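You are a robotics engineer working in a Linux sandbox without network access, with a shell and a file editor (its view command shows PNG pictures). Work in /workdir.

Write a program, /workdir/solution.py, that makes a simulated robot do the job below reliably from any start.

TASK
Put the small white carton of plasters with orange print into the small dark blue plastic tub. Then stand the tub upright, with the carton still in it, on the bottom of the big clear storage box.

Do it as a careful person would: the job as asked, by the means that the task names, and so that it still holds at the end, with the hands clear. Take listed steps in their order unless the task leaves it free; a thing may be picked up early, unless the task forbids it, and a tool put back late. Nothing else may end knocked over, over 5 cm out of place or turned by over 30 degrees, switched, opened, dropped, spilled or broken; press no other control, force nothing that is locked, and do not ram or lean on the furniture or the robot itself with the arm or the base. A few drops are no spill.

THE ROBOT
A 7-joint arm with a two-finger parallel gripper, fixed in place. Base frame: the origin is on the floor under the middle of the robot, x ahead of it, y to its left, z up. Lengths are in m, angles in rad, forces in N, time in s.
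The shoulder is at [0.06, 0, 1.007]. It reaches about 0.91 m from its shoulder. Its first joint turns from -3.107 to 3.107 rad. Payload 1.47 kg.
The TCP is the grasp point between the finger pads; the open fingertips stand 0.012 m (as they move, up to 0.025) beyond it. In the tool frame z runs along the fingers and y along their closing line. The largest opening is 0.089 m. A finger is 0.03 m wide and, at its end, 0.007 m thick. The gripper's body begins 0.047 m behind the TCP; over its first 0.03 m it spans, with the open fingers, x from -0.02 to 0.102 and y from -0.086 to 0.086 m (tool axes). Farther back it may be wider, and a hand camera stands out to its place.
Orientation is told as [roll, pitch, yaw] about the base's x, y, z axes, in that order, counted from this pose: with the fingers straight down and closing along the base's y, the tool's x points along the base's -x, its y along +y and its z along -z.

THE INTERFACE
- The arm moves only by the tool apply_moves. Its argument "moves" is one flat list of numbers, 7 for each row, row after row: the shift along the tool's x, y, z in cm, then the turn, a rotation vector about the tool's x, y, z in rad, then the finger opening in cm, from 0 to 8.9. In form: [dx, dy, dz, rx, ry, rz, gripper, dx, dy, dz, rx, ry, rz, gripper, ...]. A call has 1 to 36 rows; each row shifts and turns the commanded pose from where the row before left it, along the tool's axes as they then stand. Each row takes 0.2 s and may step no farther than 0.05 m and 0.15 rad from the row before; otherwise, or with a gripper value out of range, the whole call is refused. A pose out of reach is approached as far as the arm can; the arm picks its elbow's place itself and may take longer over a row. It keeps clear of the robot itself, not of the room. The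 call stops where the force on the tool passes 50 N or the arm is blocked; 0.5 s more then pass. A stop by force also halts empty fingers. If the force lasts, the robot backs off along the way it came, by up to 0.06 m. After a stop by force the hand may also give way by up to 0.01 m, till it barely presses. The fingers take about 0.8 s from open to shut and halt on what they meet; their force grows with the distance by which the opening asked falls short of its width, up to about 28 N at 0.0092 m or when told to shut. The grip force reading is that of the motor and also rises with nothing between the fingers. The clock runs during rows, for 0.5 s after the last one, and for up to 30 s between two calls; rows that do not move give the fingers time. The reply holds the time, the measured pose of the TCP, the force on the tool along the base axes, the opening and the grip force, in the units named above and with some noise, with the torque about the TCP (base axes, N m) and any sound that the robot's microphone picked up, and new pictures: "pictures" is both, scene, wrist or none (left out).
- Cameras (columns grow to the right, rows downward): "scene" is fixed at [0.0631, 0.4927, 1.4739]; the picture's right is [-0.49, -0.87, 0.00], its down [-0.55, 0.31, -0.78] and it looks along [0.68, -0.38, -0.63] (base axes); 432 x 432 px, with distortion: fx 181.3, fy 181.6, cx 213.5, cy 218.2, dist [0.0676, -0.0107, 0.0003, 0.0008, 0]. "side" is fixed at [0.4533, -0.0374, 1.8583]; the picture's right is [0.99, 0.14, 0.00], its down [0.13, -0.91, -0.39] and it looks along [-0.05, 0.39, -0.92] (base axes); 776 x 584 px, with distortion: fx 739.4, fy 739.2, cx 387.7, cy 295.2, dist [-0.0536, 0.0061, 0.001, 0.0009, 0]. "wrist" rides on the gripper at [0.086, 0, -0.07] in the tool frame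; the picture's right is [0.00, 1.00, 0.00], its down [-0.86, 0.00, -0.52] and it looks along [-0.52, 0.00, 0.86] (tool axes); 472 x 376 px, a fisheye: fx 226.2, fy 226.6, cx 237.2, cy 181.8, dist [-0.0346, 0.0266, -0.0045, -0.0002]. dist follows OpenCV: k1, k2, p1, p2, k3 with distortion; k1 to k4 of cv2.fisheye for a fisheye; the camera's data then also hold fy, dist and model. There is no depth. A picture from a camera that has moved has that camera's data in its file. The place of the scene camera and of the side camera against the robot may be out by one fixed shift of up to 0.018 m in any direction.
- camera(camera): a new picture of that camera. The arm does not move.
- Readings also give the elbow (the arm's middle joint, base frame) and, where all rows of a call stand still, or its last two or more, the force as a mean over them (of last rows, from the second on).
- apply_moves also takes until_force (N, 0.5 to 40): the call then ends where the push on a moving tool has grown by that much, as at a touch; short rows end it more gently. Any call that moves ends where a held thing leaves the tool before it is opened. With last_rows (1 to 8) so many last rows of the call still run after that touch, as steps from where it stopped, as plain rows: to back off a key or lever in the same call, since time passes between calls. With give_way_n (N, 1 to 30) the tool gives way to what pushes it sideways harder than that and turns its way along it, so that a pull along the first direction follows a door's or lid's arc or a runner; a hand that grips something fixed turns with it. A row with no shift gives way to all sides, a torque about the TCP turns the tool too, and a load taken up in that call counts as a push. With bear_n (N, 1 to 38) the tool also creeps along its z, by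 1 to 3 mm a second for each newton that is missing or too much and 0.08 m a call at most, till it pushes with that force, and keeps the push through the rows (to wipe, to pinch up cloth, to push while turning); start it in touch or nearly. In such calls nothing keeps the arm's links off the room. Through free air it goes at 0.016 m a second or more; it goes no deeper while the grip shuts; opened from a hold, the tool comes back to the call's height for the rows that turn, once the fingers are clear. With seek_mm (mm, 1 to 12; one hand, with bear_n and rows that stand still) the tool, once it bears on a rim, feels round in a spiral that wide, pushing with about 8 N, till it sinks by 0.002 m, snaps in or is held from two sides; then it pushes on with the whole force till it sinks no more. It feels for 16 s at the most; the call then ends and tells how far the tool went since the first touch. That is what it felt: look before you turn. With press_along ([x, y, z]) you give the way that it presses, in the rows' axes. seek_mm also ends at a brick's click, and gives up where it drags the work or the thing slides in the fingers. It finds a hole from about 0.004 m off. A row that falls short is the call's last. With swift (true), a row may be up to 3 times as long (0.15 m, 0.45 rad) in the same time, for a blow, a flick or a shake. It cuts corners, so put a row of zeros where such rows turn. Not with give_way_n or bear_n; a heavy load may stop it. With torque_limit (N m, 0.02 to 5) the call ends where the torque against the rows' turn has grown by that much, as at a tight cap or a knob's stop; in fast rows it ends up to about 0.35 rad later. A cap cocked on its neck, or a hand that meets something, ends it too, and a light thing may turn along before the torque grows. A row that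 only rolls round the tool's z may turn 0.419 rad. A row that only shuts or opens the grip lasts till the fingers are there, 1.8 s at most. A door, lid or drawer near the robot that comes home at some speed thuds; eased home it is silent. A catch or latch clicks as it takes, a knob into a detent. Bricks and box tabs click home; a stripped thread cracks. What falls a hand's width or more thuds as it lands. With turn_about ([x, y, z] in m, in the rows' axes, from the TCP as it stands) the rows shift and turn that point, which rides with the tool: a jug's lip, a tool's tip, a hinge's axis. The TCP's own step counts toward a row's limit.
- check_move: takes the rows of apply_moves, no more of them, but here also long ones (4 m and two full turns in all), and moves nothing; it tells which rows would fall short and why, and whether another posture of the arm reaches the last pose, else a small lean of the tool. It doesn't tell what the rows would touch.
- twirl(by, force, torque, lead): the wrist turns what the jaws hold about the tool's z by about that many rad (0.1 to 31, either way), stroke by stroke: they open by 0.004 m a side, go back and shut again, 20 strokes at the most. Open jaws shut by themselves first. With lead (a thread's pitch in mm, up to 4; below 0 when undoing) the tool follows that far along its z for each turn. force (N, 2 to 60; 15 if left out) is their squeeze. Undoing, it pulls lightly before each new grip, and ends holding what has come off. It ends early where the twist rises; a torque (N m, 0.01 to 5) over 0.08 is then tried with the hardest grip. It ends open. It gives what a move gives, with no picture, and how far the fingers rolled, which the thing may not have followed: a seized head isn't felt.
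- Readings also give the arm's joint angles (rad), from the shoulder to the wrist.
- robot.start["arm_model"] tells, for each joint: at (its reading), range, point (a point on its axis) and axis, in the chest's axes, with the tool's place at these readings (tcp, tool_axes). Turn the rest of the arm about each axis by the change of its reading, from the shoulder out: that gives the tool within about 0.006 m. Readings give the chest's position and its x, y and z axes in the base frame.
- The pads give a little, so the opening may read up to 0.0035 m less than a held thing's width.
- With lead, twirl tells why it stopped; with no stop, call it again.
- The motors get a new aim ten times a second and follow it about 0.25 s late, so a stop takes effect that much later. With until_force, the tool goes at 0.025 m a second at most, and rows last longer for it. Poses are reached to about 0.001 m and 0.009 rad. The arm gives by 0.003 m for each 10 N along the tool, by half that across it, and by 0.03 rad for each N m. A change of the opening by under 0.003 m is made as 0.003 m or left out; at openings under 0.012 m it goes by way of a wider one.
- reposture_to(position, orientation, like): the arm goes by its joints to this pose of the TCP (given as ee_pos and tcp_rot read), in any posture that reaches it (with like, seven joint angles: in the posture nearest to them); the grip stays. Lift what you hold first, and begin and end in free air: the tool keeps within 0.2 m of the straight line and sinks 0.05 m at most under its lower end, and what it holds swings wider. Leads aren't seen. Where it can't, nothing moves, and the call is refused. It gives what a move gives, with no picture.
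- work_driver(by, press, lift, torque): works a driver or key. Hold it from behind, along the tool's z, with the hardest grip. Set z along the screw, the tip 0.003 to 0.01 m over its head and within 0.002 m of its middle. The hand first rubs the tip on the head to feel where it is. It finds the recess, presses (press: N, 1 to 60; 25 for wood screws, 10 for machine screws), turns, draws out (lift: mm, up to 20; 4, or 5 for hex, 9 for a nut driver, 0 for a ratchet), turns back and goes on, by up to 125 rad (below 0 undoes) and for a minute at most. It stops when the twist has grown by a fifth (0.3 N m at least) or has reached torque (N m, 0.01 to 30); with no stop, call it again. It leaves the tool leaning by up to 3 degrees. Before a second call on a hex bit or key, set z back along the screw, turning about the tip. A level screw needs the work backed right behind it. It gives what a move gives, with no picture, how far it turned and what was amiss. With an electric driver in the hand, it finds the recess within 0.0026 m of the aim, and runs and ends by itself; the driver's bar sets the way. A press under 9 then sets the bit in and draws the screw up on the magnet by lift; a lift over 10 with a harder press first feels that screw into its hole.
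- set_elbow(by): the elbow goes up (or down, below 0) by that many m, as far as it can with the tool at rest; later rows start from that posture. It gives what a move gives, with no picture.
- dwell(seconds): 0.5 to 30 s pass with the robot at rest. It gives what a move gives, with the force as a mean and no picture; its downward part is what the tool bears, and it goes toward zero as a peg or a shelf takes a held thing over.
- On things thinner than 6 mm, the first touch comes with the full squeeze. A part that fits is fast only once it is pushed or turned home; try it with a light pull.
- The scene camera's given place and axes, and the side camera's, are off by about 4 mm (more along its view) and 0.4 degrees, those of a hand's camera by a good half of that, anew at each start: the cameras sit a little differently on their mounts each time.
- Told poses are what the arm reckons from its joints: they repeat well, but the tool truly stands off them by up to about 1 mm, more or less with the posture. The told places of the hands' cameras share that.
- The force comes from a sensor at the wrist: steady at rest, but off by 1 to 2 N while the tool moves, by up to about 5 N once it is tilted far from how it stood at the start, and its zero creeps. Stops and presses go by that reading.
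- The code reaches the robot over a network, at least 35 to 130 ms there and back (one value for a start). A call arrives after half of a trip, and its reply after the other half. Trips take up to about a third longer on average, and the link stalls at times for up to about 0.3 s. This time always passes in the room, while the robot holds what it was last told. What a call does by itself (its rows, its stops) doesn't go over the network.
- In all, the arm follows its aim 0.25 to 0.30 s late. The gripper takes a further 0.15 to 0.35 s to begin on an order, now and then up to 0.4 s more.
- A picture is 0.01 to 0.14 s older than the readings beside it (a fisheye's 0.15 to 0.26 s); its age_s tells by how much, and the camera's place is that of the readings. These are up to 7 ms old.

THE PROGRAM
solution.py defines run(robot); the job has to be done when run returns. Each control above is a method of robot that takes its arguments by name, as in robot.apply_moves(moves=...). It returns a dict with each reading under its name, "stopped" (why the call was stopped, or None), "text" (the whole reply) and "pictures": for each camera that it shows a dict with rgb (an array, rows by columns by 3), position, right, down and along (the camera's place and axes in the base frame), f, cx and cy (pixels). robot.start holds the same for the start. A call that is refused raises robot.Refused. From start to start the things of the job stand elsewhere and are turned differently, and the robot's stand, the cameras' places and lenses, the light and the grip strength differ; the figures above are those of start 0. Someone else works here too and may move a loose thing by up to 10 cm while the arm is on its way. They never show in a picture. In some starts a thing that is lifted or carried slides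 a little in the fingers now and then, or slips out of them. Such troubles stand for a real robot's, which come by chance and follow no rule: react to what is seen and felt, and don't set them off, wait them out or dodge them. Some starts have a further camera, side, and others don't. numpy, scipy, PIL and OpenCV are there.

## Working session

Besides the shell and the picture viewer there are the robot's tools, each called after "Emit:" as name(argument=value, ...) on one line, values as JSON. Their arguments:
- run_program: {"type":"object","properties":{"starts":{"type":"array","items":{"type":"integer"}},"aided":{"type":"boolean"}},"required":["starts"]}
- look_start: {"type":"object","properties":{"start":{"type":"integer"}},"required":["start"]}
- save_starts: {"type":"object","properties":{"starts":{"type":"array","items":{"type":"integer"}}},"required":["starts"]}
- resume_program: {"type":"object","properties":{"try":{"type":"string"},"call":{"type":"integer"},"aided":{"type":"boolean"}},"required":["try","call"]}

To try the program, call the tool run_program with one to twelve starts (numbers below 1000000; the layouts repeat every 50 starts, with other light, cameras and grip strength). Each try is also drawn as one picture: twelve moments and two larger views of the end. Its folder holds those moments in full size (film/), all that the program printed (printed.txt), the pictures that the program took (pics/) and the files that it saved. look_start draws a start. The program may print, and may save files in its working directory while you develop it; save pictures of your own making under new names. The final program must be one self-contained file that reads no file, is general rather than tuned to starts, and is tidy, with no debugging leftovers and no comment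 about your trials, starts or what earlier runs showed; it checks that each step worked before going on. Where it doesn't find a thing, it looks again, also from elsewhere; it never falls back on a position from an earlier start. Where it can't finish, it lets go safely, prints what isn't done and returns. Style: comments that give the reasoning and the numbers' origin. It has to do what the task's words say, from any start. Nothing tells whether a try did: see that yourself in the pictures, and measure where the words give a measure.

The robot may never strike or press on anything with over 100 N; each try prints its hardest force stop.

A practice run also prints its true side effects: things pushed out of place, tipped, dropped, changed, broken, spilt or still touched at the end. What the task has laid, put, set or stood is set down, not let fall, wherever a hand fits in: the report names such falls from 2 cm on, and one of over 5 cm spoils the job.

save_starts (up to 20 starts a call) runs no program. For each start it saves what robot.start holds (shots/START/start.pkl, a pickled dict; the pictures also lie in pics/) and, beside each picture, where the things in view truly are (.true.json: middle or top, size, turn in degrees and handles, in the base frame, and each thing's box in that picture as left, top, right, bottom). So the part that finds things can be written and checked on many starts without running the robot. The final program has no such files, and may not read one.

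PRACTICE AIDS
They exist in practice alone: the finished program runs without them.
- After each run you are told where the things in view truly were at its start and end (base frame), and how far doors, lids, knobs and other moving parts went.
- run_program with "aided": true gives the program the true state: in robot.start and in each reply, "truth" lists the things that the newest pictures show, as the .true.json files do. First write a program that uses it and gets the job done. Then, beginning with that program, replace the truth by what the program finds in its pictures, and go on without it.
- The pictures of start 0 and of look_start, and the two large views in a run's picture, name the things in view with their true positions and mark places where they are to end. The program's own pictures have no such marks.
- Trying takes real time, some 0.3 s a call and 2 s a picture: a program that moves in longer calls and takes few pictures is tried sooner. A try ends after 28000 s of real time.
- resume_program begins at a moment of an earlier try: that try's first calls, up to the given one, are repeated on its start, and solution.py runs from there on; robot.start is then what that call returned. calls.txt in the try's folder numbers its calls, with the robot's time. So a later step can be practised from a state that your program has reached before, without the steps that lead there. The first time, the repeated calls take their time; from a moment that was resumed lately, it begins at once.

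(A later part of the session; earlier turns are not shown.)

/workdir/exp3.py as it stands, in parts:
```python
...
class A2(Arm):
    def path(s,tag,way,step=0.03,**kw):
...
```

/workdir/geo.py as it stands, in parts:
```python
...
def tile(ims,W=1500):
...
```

View /workdir/v/a.png

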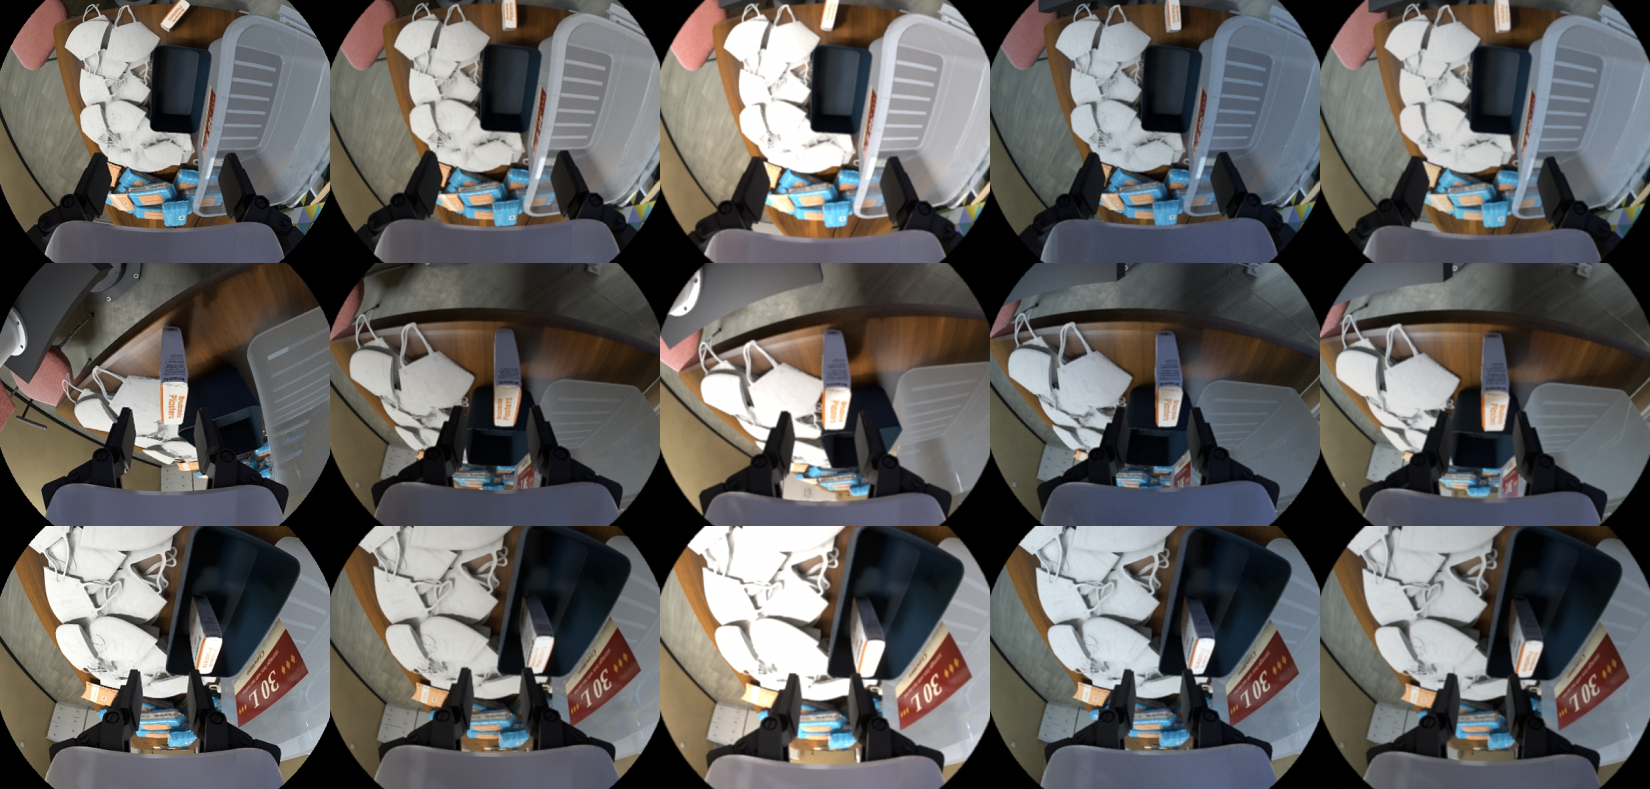

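```bash
cd /workdir && ls && cat devlib.py && cat geo.py && cat exp3.py && ls runs | head -80
```

```text
devlib.py
exp1.py
exp2.py
exp3.py
geo.py
mont.py
pics
runs
shots
solution.py
start0
summ.py
tab.py
v
import numpy as np, cv2, pickle
from scipy.spatial.transform import Rotation as Rot
R0=np.diag([-1.,1,-1])
def rpy(r,p,y): return Rot.from_euler('xyz',[r,p,y]).as_matrix()@R0
def pose(s): return np.array(s['ee_pos'],float), rpy(*s['tcp_rot'])
class Arm:
    def __init__(s,robot): s.r=robot; s.s=robot.start; s.g=8.9; s.log=[]
    def rows(s,p,R,step=0.04,turn=0.14):
        p0,Ra=pose(s.s); rv=Rot.from_matrix(Ra.T@R).as_rotvec()
        n=max(1,int(np.ceil(max(np.linalg.norm(p-p0)/step,np.linalg.norm(rv)/turn))))
        out=[]
        for i in range(n):
            Ri=Ra@Rot.from_rotvec(rv*i/n).as_matrix()
            out.append([*(Ri.T@(p-p0)/n*100),*(rv/n),s.g])
        return out
    def go(s,p,R,pics='none',step=0.04,**kw):
        rows=s.rows(np.array(p,float),R,step)
        for k in range(0,len(rows),36):
            s.s=s.r.apply_moves(moves=[float(v) for r in rows[k:k+36] for v in r],pictures='none',**kw)
            if s.s['stopped']: break
        print('go',np.round(p,4),'->',s.s['text'].replace('\n',' | '))
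        return s.s
    def grip(s,g,n=1):
        s.g=g; s.s=s.r.apply_moves(moves=[0,0,0,0,0,0,g]*n,pictures='none'); print('grip',g,s.s['text'].replace('\n',' | ')); return s.s
    def cam(s,c,tag=''):
        o=s.r.camera(camera=c); s.log.append((tag,c,o)); return o
    def save(s): pickle.dump(s.log,open('log.pkl','wb'))
class Kin:
    def __init__(s,start):
        m=start['arm_model']; s.at=np.array(m['at']); s.rng=np.array(m['range']); c=np.array(start['chest position'])
        s.pt=np.array(m['point'])+c; s.ax=np.array(m['axis']); s.ax/=np.linalg.norm(s.ax,axis=1,keepdims=True)
        s.tcp=np.array(m['tcp'])+c; s.R=np.array(m['tool_axes']).T
    def fk(s,q):
        R=np.eye(3); t=np.zeros(3); P=[];A=[]
        for i in range(7):
            P.append(R@s.pt[i]+t); A.append(R@s.ax[i])
            Ri=cv2.Rodrigues(s.ax[i]*(q[i]-s.at[i]))[0]
            t=t+R@(s.pt[i]-Ri@s.pt[i]); R=R@Ri
        return R@s.tcp+t,R@s.R,np.array(P),np.array(A)
    def ik(s,p,R,q,pref=None,it=60):
        q=np.array(q,float)
        for k in range(it):
            p0,Ra,P,A=s.fk(q); e=np.r_[p-p0,0.3*cv2.Rodrigues(R@Ra.T)[0].ravel()]
            J=np.vstack([np.cross(A,p0-P).T,0.3*A.T]); Ji=J.T@np.linalg.inv(J@J.T+1e-5*np.eye(6))
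            dq=Ji@e
            if pref is not None and k<it-8: dq+=(np.eye(7)-Ji@J)@(0.3*pref(q))
            q+=dq*min(1,0.3/(np.abs(dq).max()+1e-12))
        return q,np.linalg.norm(e)
def posture(a,p,R):
    K=Kin(a.r.start); best=None
    az=np.arctan2(p[1],p[0]-0.06)
    for q7 in(-2,0,2):
        q,e=K.ik(np.array(p),R,[az+0.3,-0.2,-0.3,1.8,0,1.4,q7],lambda q:np.array([0,0,-0.3-q[2],0,0,0,0]))
        q[6]=(q[6]+np.pi)%(2*np.pi)-np.pi
        if e<1e-3: best=q;break
    ang=Rot.from_matrix(R@R0).as_euler('xyz')
    a.s=a.r.reposture_to(position=list(map(float,p)),orientation=list(map(float,ang)),like=list(map(float,np.clip(best,-3.05,3.05))))

import numpy as np, cv2, pickle
from scipy.spatial.transform import Rotation as Rot
from devlib import *
def proj(p,P):
    P=np.asarray(P,float); d=P-p['position']
    x,y,z=d@p['right'],d@p['down'],d@p['along']; k=p['dist']
    if p['model']=='fisheye':
        r=np.hypot(x,y)+1e-12; t=np.arctan2(r,z); t2=t*t
        s=t*(1+t2*(k[0]+t2*(k[1]+t2*(k[2]+t2*k[3]))))/r; u,v=x*s,y*s
    else:
        a,b=x/z,y/z; r2=a*a+b*b; s=1+r2*(k[0]+r2*(k[1]+r2*k[4]))
        u=a*s+2*k[2]*a*b+k[3]*(r2+2*a*a); v=b*s+k[2]*(r2+2*b*b)+2*k[3]*a*b
    return np.stack([p['cx']+p['f']*u,p['cy']+p['fy']*v],-1)
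def ray(p,uv):
    uv=np.asarray(uv,float).reshape(-1,1,2); K=np.array([[p['f'],0,p['cx']],[0,p['fy'],p['cy']],[0,0,1]])
    n=(cv2.fisheye.undistortPoints(uv,K,np.array(p['dist'])) if p['model']=='fisheye' else cv2.undistortPoints(uv,K,np.array(p['dist']))).reshape(-1,2)
    d=n[:,:1]*p['right']+n[:,1:]*p['down']+p['along']; return d/np.linalg.norm(d,axis=1,keepdims=True)
def rect(p,o,ex,ey,w,h,res):
    u,v=np.meshgrid(np.arange(w)*res,np.arange(h)*res)
    P=np.array(o)+u[...,None]*np.array(ex)+v[...,None]*np.array(ey)
    m=proj(p,P).astype(np.float32)
    return cv2.remap(p['rgb'][:,:,::-1].copy(),m[...,0],m[...,1],cv2.INTER_CUBIC)
def rrect(a,b,r,z,n=8,m=10):
    P=[]
    for k,(sx,sy) in enumerate([(1,1),(-1,1),(-1,-1),(1,-1)]):
        t=np.linspace(k*np.pi/2,(k+1)*np.pi/2,n); P+=list(np.c_[sx*(a-r)+r*np.cos(t),sy*(b-r)+r*np.sin(t),np.full(n,z)])
    P=np.array(P); Q=[]
    for i in range(len(P)):
        j=(i+1)%len(P); k=m if (i%n==n-1) else 1
        Q+=[P[i]+(P[j]-P[i])*s/k for s in range(k)]
    return np.array(Q)
def place(P,c,yaw): return P@Rot.from_euler('z',yaw,degrees=True).as_matrix().T+np.array(c)
def draw(p,curves,sc=3,gamma=0.6,crop=True):
    im=(255*(p['rgb'][:,:,::-1]/255.)**gamma).astype(np.uint8); im=cv2.resize(im,None,fx=sc,fy=sc,interpolation=cv2.INTER_CUBIC); A=[]
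    for P,col in curves:
        uv=(proj(p,P)+0.5)*sc-0.5; A.append(uv)
        for q in uv: cv2.circle(im,(int(round(q[0])),int(round(q[1]))),1,col,-1)
    A=np.vstack(A); lo=np.maximum(A.min(0)-30,0).astype(int); hi=(A.max(0)+30).astype(int)
    return im[lo[1]:hi[1],lo[0]:hi[0]] if crop else im
def tile(ims,W=1500):
    rows=[];cur=[];w=0
    for im in ims:
        if w+im.shape[1]>W and cur: rows.append(cur);cur=[];w=0
        cur.append(im);w+=im.shape[1]
    rows.append(cur); W=max(sum(i.shape[1] for i in r) for r in rows); out=[]
    for r in rows:
        M=np.zeros((max(i.shape[0] for i in r),W,3),np.uint8);x=0
        for i in r: M[:i.shape[0],x:x+i.shape[1]]=i;x+=i.shape[1]
        out.append(M)
    return np.vstack(out)
import json,glob
def truth(i):
    T={}
    for f in glob.glob(f'/workdir/shots/{i}/pics/*.true.json'):
        for t in json.load(open(f))['things']:
            if t['name']!='face mask': T[t['name']]=t
    return T
def shot(i): return pickle.load(open(f'/workdir/shots/{i}/start.pkl','rb'))
LOG=open('log.txt','w')
def say(*a): print(*a,file=LOG,flush=True)
def brief(s): 
    t=[l for l in s['text'].split('\n') if not l.startswith(('chest','elbow','joints allow'))]
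    return ' | '.join(t)
class A2(Arm):
    def path(s,tag,way,step=0.03,**kw):
        p0,Ra=pose(s.s); P=[(p0,Ra)]
        for p,R in way:
            p=np.array(p,float); pa,Ra=P[-1]; rv=Rot.from_matrix(Ra.T@R).as_rotvec()
            n=max(1,int(np.ceil(1.5*max(np.linalg.norm(p-pa)/step,np.linalg.norm(rv)/0.14))))
            for i in range(1,n+1):
                u=i/n; u=u*u*(3-2*u); P.append((pa+(p-pa)*u,Ra@Rot.from_rotvec(rv*u).as_matrix()))
        rows=[[*(a[1].T@(b[0]-a[0])*100),*Rot.from_matrix(a[1].T@b[1]).as_rotvec(),s.g] for a,b in zip(P,P[1:])]
        for k in range(0,len(rows),36):
            s.s=s.r.apply_moves(moves=[float(v) for r in rows[k:k+36] for v in r],pictures='none',**kw)
            if s.s['stopped']: break
        say(tag,np.round(way[-1][0],4),'STOP:',s.s['stopped'],brief(s.s)); return s.s['stopped']
    def grip(s,g):
        s.g=g; s.s=s.r.apply_moves(moves=[0,0,0,0,0,0,g],pictures='none'); say('grip',g,brief(s.s))
    def see(s,tag):
        o=s.cam('wrist',tag); T={t['name']:t for t in o['truth']}
        for n in ('box of plasters','small plastic tub'):
            if n in T: say('   ',tag,n,T[n]['centre'],T[n]['yaw'],T[n]['tilt'],T[n]['foot_top_z'])
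        s.T.update(T); return s.T
def run(robot):
    a=A2(robot); a.T={t['name']:t for t in robot.start['truth']}
    T=a.T; say('start',[(n,T[n]['centre'],T[n]['yaw']) for n in ('box of plasters','small plastic tub')])
    try: job(a)
    finally:
        p,R=pose(a.s); a.r.dwell(seconds=2); a.cam('side','fin') if 'side' in robot.start['pictures'] else 0
        o=a.log[-1][2]; say('FIN',[(t['name'],t.get('centre'),t.get('yaw'),t.get('tilt'),t.get('foot_top_z')) for t in o['truth'] if t['name'] in('box of plasters','small plastic tub')])
        a.cam('scene','fin'); a.save()
def job(a):
    T=a.T; tub=np.array(T['small plastic tub']['centre'])
    posture(a,[tub[0]-0.03,tub[1]-0.03,1.12],rpy(0,0,0)); T=a.see('over')
    for k in range(2):
        c=np.array(T['box of plasters']['centre']); yaw=np.radians((T['box of plasters']['yaw']+90)%180-90)
        R=rpy(0,-0.3,yaw); g=c+[0,0,0.0525-0.022]-0.006*np.array([np.cos(yaw),np.sin(yaw),0]); a.g=5.0
        if k==0: a.path('toward',[([g[0]-0.01,g[1]-0.06,1.05],R)])
        a.path('pre',[(g-0.07*R[:,2]+[0,-0.01,0],R)]); T=a.see('pre')
    a.path('down',[(g-0.04*R[:,2],R),(g,R)],step=0.015,until_force=5)
    a.grip(1.5); pass
    tub=np.array(T['small plastic tub']['centre']); ty=np.radians(T['small plastic tub']['yaw']); Rt=Rot.from_euler('z',ty).as_matrix()
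    R2=rpy(0,-0.3,ty+0.12); e=tub+Rt@[0.03,-0.033,0]; e[2]=g[2]+0.105; f=tub+Rt@[0.035,-0.017,0]; f[2]=g[2]+0.006
    if a.path('lift',[(g+[-0.01,-0.01,0.03],R),([g[0]-0.01,e[1],e[2]],R)],step=0.02): a.see('lost'); return
    a.see('lifted')
    if a.path('carry',[(e,R2)],step=0.02): a.see('lost'); return
    a.see('entry')
    if a.path('lower',[(f+[0,0,0.012],R2)],step=0.02,until_force=5): a.see('lost'); return
    a.path('touch',[(f-[0,0,0.01],R2)],step=0.003,until_force=2); a.see('down')
    a.grip(3.8); pass
    a.path('up',[(f+[0,-0.005,0.05],R2),(e+[-0.03,-0.04,0.0],R2)]); T=a.see('put')
    tub=np.array(T['small plastic tub']['centre']); ty=np.radians(T['small plastic tub']['yaw']); Rt=Rot.from_euler('z',ty).as_matrix()
    R3=Rt@rpy(0.09,0,0); h=tub+Rt@[-0.025,-0.059,0]; h[2]=0.851-0.01; a.g=3.5
    a.path('pre2',[(h-0.06*R3[:,2],R3)]); pass
    a.path('down2',[(h,R3)],step=0.015,until_force=5); a.grip(0); pass
    if a.path('lift2',[(h+[0,-0.012,0.05],R3),(h+[0,-0.05,0.12],R3)],step=0.02): a.see('lost'); return
    a.see('lifted2')
    b=tub+[0.057,0.217,0]; d=np.array([b[0]-0.07,b[1]-0.055,h[2]+0.004]); top=1.115
    if a.path('raise',[([h[0],h[1]-0.05,top],R3)],step=0.025): a.see('lost'); return
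    pass
    if a.path('over',[([d[0],d[1]-0.04,top],R3)],step=0.025): a.see('lost'); return
    a.see('overbox')
    if a.path('in',[([d[0],d[1],1.0],R3),(d+[0,0,0.015],R3)],step=0.025): a.see('lost'); return
    a.path('touch2',[(d-[0,0,0.015],R3)],step=0.003,until_force=2); a.see('down2')
    a.grip(2.0); a.path('out',[(d-0.06*R3[:,2],R3),([d[0],d[1],1.08],R3)]); pass
003_start0
004_start0
005_start1
005_start2
006_start12
006_start3
006_start4
006_start5
006_start6
006_start7
006_start8
006_start9
007_start102
007_start106
007_start107
007_start152
007_start156
007_start157
007_start202
007_start206
007_start207
007_start52
007_start56
007_start57
```

View /workdir/start0/pics/000_side.png

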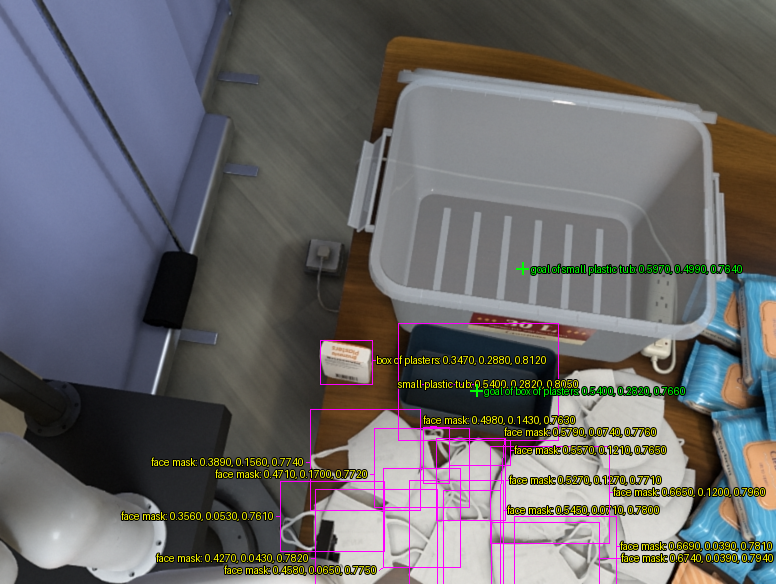

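```bash
cd /workdir && cat > v/m1.py <<'E'
import sys; sys.path.insert(0,'/workdir')
from geo import *
import glob
ims=[]
for d in sorted(glob.glob('runs/00[567]*'))[:12]:
    L=pickle.load(open(d+'/log.pkl','rb'))
    for tag,cam,o in L:
        if tag=='over':
            im=o['pictures']['wrist']['rgb'][:,:,::-1].copy(); cv2.putText(im,d[5:],(5,15),0,0.5,(0,255,255),1); ims.append(im)
cv2.imwrite('v/a.png',tile(ims,1900))
E
python v/m1.py; cat shots/0/pics/*wrist*.true.json | head -60; ls shots/0/pics
```

```text
{"time_s": 0.0, "things": [{"name": "box of plasters", "centre": [0.347, 0.288, 0.812], "size": [0.072, 0.026, 0.105], "yaw": 177.0, "tilt": 0, "foot_top_z": [0.76, 0.865], "box": [388, 83, 445, 139]}, {"name": "small plastic tub", "centre": [0.54, 0.282, 0.805], "size": [0.215, 0.127, 0.091], "yaw": -4.0, "tilt": 0, "foot_top_z": [0.76, 0.851], "box": [347, 138, 431, 245]}, {"name": "storage box", "top": [0.597, 0.499, 0.764], "size": [0.35, 0.244], "yaw": -1.0}, {"name": "face mask", "centre": [0.427, 0.043, 0.782], "corners": [[0.358, 0.108, 0.779], [0.349, 0.004, 0.774], [0.403, -0.041, 0.779], [0.496, 0.072, 0.785]], "top_z": 0.796, "own_corners": [[0.51, 0.034, 0.782], [0.403, -0.041, 0.779], [0.358, 0.108, 0.779], [0.493, 0.077, 0.785]], "lies_open": 1.0, "box": [246, 82, 334, 174]}, {"name": "face mask", "centre": [0.356, 0.053, 0.761], "corners": [[0.391, 0.139, 0.764], [0.287, 0.059, 0.734], [0.412, -0.015, 0.765], [0.442, 0.049, 0.762]], "top_z": 0.771, "own_corners": [[0.293, 0.029, 0.751], [0.412, -0.015, 0.765], [0.391, 0.139, 0.764], [0.287, 0.059, 0.734]], "lies_open": 1.0, "box": [274, 52, 338, 130]}, {"name": "face mask", "centre": [0.458, 0.065, 0.775], "corners": [[0.48, 0.155, 0.786], [0.38, 0.057, 0.772], [0.525, 0.008, 0.765], [0.544,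 0.057, 0.774]], "top_z": 0.787, "own_corners": [[0.397, 0.031, 0.771], [0.534, 0.023, 0.768], [0.48, 0.155, 0.786], [0.381, 0.063, 0.772]], "lies_open": 1.0, "box": [274, 133, 343, 186]}, {"name": "face mask", "centre": [0.545, 0.071, 0.78], "corners": [[0.522, 0.143, 0.781], [0.477, 0.007, 0.774], [0.58, -0.008, 0.771], [0.629, 0.042, 0.779]], "top_z": 0.79, "own_corners": [[0.538, 0.139, 0.778], [0.619, 0.027, 0.778], [0.477, 0.007, 0.774], [0.518, 0.14, 0.782]], "lies_open": 1.0, "box": [258, 156, 333, 209]}, {"name": "face mask", "centre": [0.389, 0.156, 0.774], "corners": [[0.414, 0.238, 0.765], [0.314, 0.143, 0.762], [0.458, 0.091, 0.788], [0.466, 0.195, 0.784]], "top_z": 0.79, "own_corners": [[0.314, 0.155, 0.761], [0.429, 0.23, 0.772], [0.458, 0.091, 0.788], [0.324, 0.13, 0.764]], "lies_open": 1.0, "box": [309, 69, 379, 160]}, {"name": "face mask", "centre": [0.498, 0.143, 0.763], "corners": [[0.477, 0.22, 0.761], [0.43, 0.076, 0.766], [0.534, 0.063, 0.765], [0.581, 0.114, 0.761]], "top_z": 0.767, "own_corners": [[0.501, 0.219, 0.761], [0.581, 0.114, 0.761], [0.43, 0.076, 0.766], [0.472, 0.216, 0.761]], "lies_open": 1.0, "box": [342, 158, 364, 172]}, {"name": "face mask", "centre": [0.471, 0.17, 0.772], "corners": [[0.402, 0.222, 0.761], [0.386, 0.154, 0.764], [0.454, 0.076, 0.772], [0.54, 0.204, 0.763]], "top_z": 0.782, "own_corners": [[0.535, 0.21, 0.762], [0.402, 0.222, 0.761], [0.454, 0.076, 0.772], [0.541, 0.192, 0.782]], "lies_open": 1.0, "box": [317, 121, 367, 187]}, {"name": "face mask", "centre": [0.579, 0.074, 0.776], "corners": [[0.517, 0.125, 0.784], [0.566, -0.011, 0.761], [0.633, 0.007, 0.762], [0.67, 0.101, 0.786]], "top_z": 0.788, "own_corners": [[0.513, 0.108, 0.786], [0.566, -0.011, 0.761], [0.67, 0.101, 0.786], [0.523, 0.129, 0.782]], "lies_open":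 1.0, "box": [258, 175, 327, 211]}, {"name": "face mask", "centre": [0.674, 0.039, 0.794], "corners": [[0.715, 0.108, 0.798], [0.584, 0.062, 0.801], [0.625, -0.028, 0.771], [0.694, -0.042, 0.769]], "top_z": 0.81, "own_corners": [[0.732, 0.07, 0.796], [0.676, -0.042, 0.768], [0.584, 0.062, 0.801], [0.715, 0.108, 0.798]], "lies_open": 1.0, "box": [242, 208, 306, 255]}, {"name": "face mask", "centre": [0.527, 0.127, 0.771], "corners": [[0.554, 0.211, 0.78], [0.457, 0.099, 0.767], [0.593, 0.061, 0.766], [0.606, 0.164, 0.775]], "top_z": 0.781, "own_corners": [[0.454, 0.118, 0.767], [0.57, 0.202, 0.779], [0.593, 0.061, 0.766], [0.46, 0.094, 0.767]], "lies_open": 1.0, "box": [308, 167, 355, 208]}, {"name": "face mask", "centre": [0.665, 0.12, 0.796], "corners": [[0.61, 0.199, 0.807], [0.582, 0.102, 0.783], [0.624, 0.046, 0.781], [0.743, 0.116, 0.796]], "top_z": 0.81, "own_corners": [[0.743, 0.093, 0.794], [0.624, 0.046, 0.781], [0.61, 0.199, 0.807], [0.735, 0.128, 0.797]], "lies_open": 1.0, "box": [293, 201, 350, 257]}, {"name": "face mask", "centre": [0.557, 0.121, 0.765], "corners": [[0.615, 0.185, 0.762], [0.513, 0.205, 0.762], [0.515, 0.058, 0.766], [0.644, 0.121, 0.765]], "top_z": 0.769, "own_corners": [[0.536, 0.049, 0.764], [0.64, 0.139, 0.765], [0.513, 0.205, 0.762], [0.511, 0.063, 0.766]], "lies_open": 1.0, "box": [336, 171, 355, 207]}, {"name": "face mask", "centre": [0.669, 0.039, 0.781], "corners": [[0.621, 0.101, 0.799], [0.632, -0.039, 0.762], [0.702, -0.039, 0.766], [0.761, 0.045, 0.779]], "top_z": 0.801, "own_corners": [[0.614, 0.088, 0.793], [0.65, -0.042, 0.763], [0.761, 0.045, 0.779], [0.645, 0.102, 0.8]], "lies_open": 1.0, "box": [241, 213, 309, 258]}]}000_scene.json
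000_scene.png
000_scene.true.json
000_side.json
000_side.png
000_side.true.json
000_wrist.json
000_wrist.png
000_wrist.true.json
```

View /workdir/v/a.png

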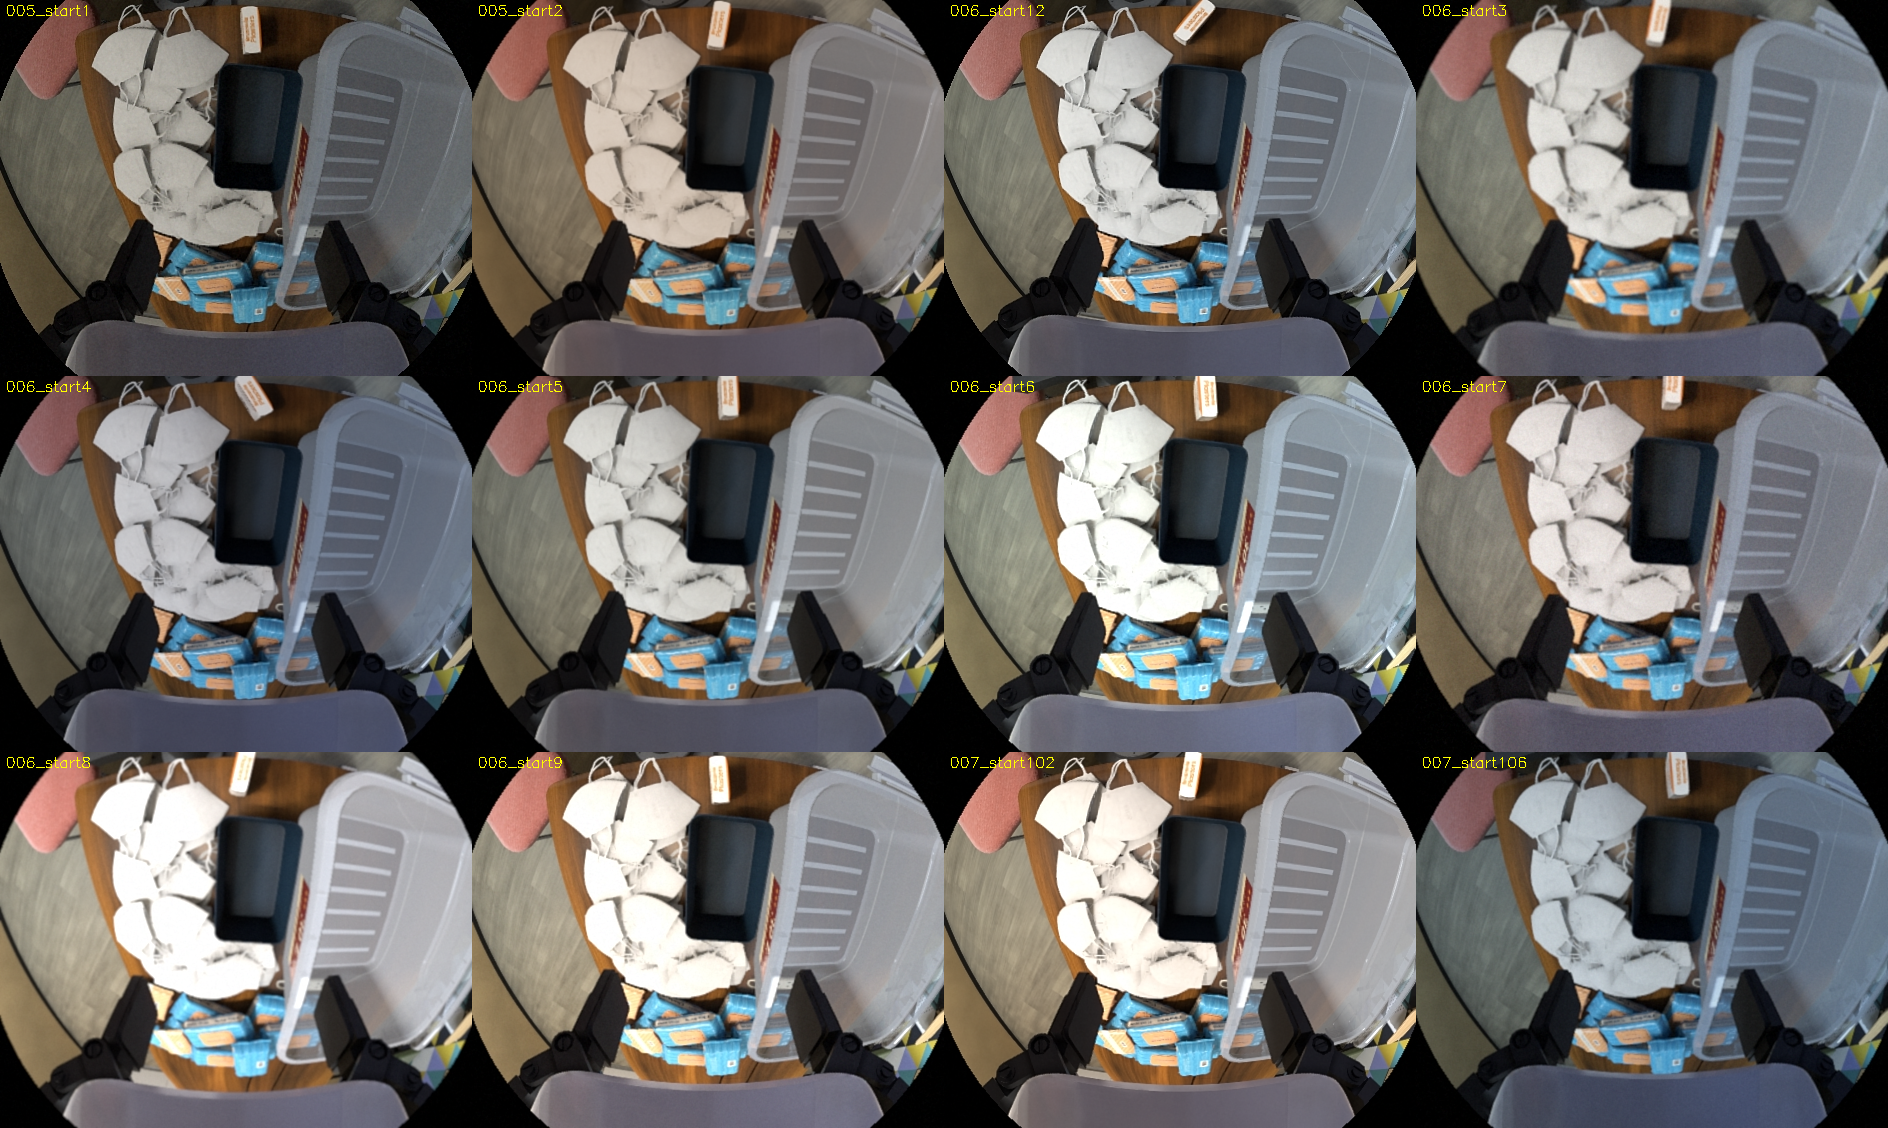

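```bash
cd /workdir && cat > v/m2.py <<'E'
import sys; sys.path.insert(0,'/workdir')
from geo import *
import glob
ims=[]
for d in sorted(glob.glob('runs/00[56]*'))[:6]:
    L=pickle.load(open(d+'/log.pkl','rb'))
    for tag,cam,o in L:
        if tag in('pre','entry','put','overbox') and cam=='wrist':
            im=o['pictures']['wrist']['rgb'][:,:,::-1].copy(); cv2.putText(im,d[5:]+tag,(5,15),0,0.5,(0,255,255),1); ims.append(im)
print(len(ims))
cv2.imwrite('v/a.png',tile(ims[5:20],2400))
for d in ['runs/003_start0','runs/004_start0']:
    L=pickle.load(open(d+'/log.pkl','rb')); print([(t,c) for t,c,o in L])
E
python v/m2.py
```

```text
30
[('open_a', 'side'), ('mid_a', 'side'), ('shut_a', 'side'), ('shut', 'wrist'), ('shut_b', 'side'), ('open_b', 'side'), ('v1', 'wrist'), ('v2', 'wrist'), ('v3', 'wrist'), ('v4', 'wrist'), ('v5', 'wrist'), ('v6', 'wrist'), ('v7', 'wrist'), ('v8', 'wrist')]
[('box1', 'wrist'), ('box2', 'wrist'), ('box3', 'wrist'), ('side', 'wrist'), ('tub1', 'wrist'), ('tub2', 'wrist'), ('tub3', 'wrist'), ('c1', 'wrist'), ('c2', 'wrist'), ('all', 'wrist')]
```

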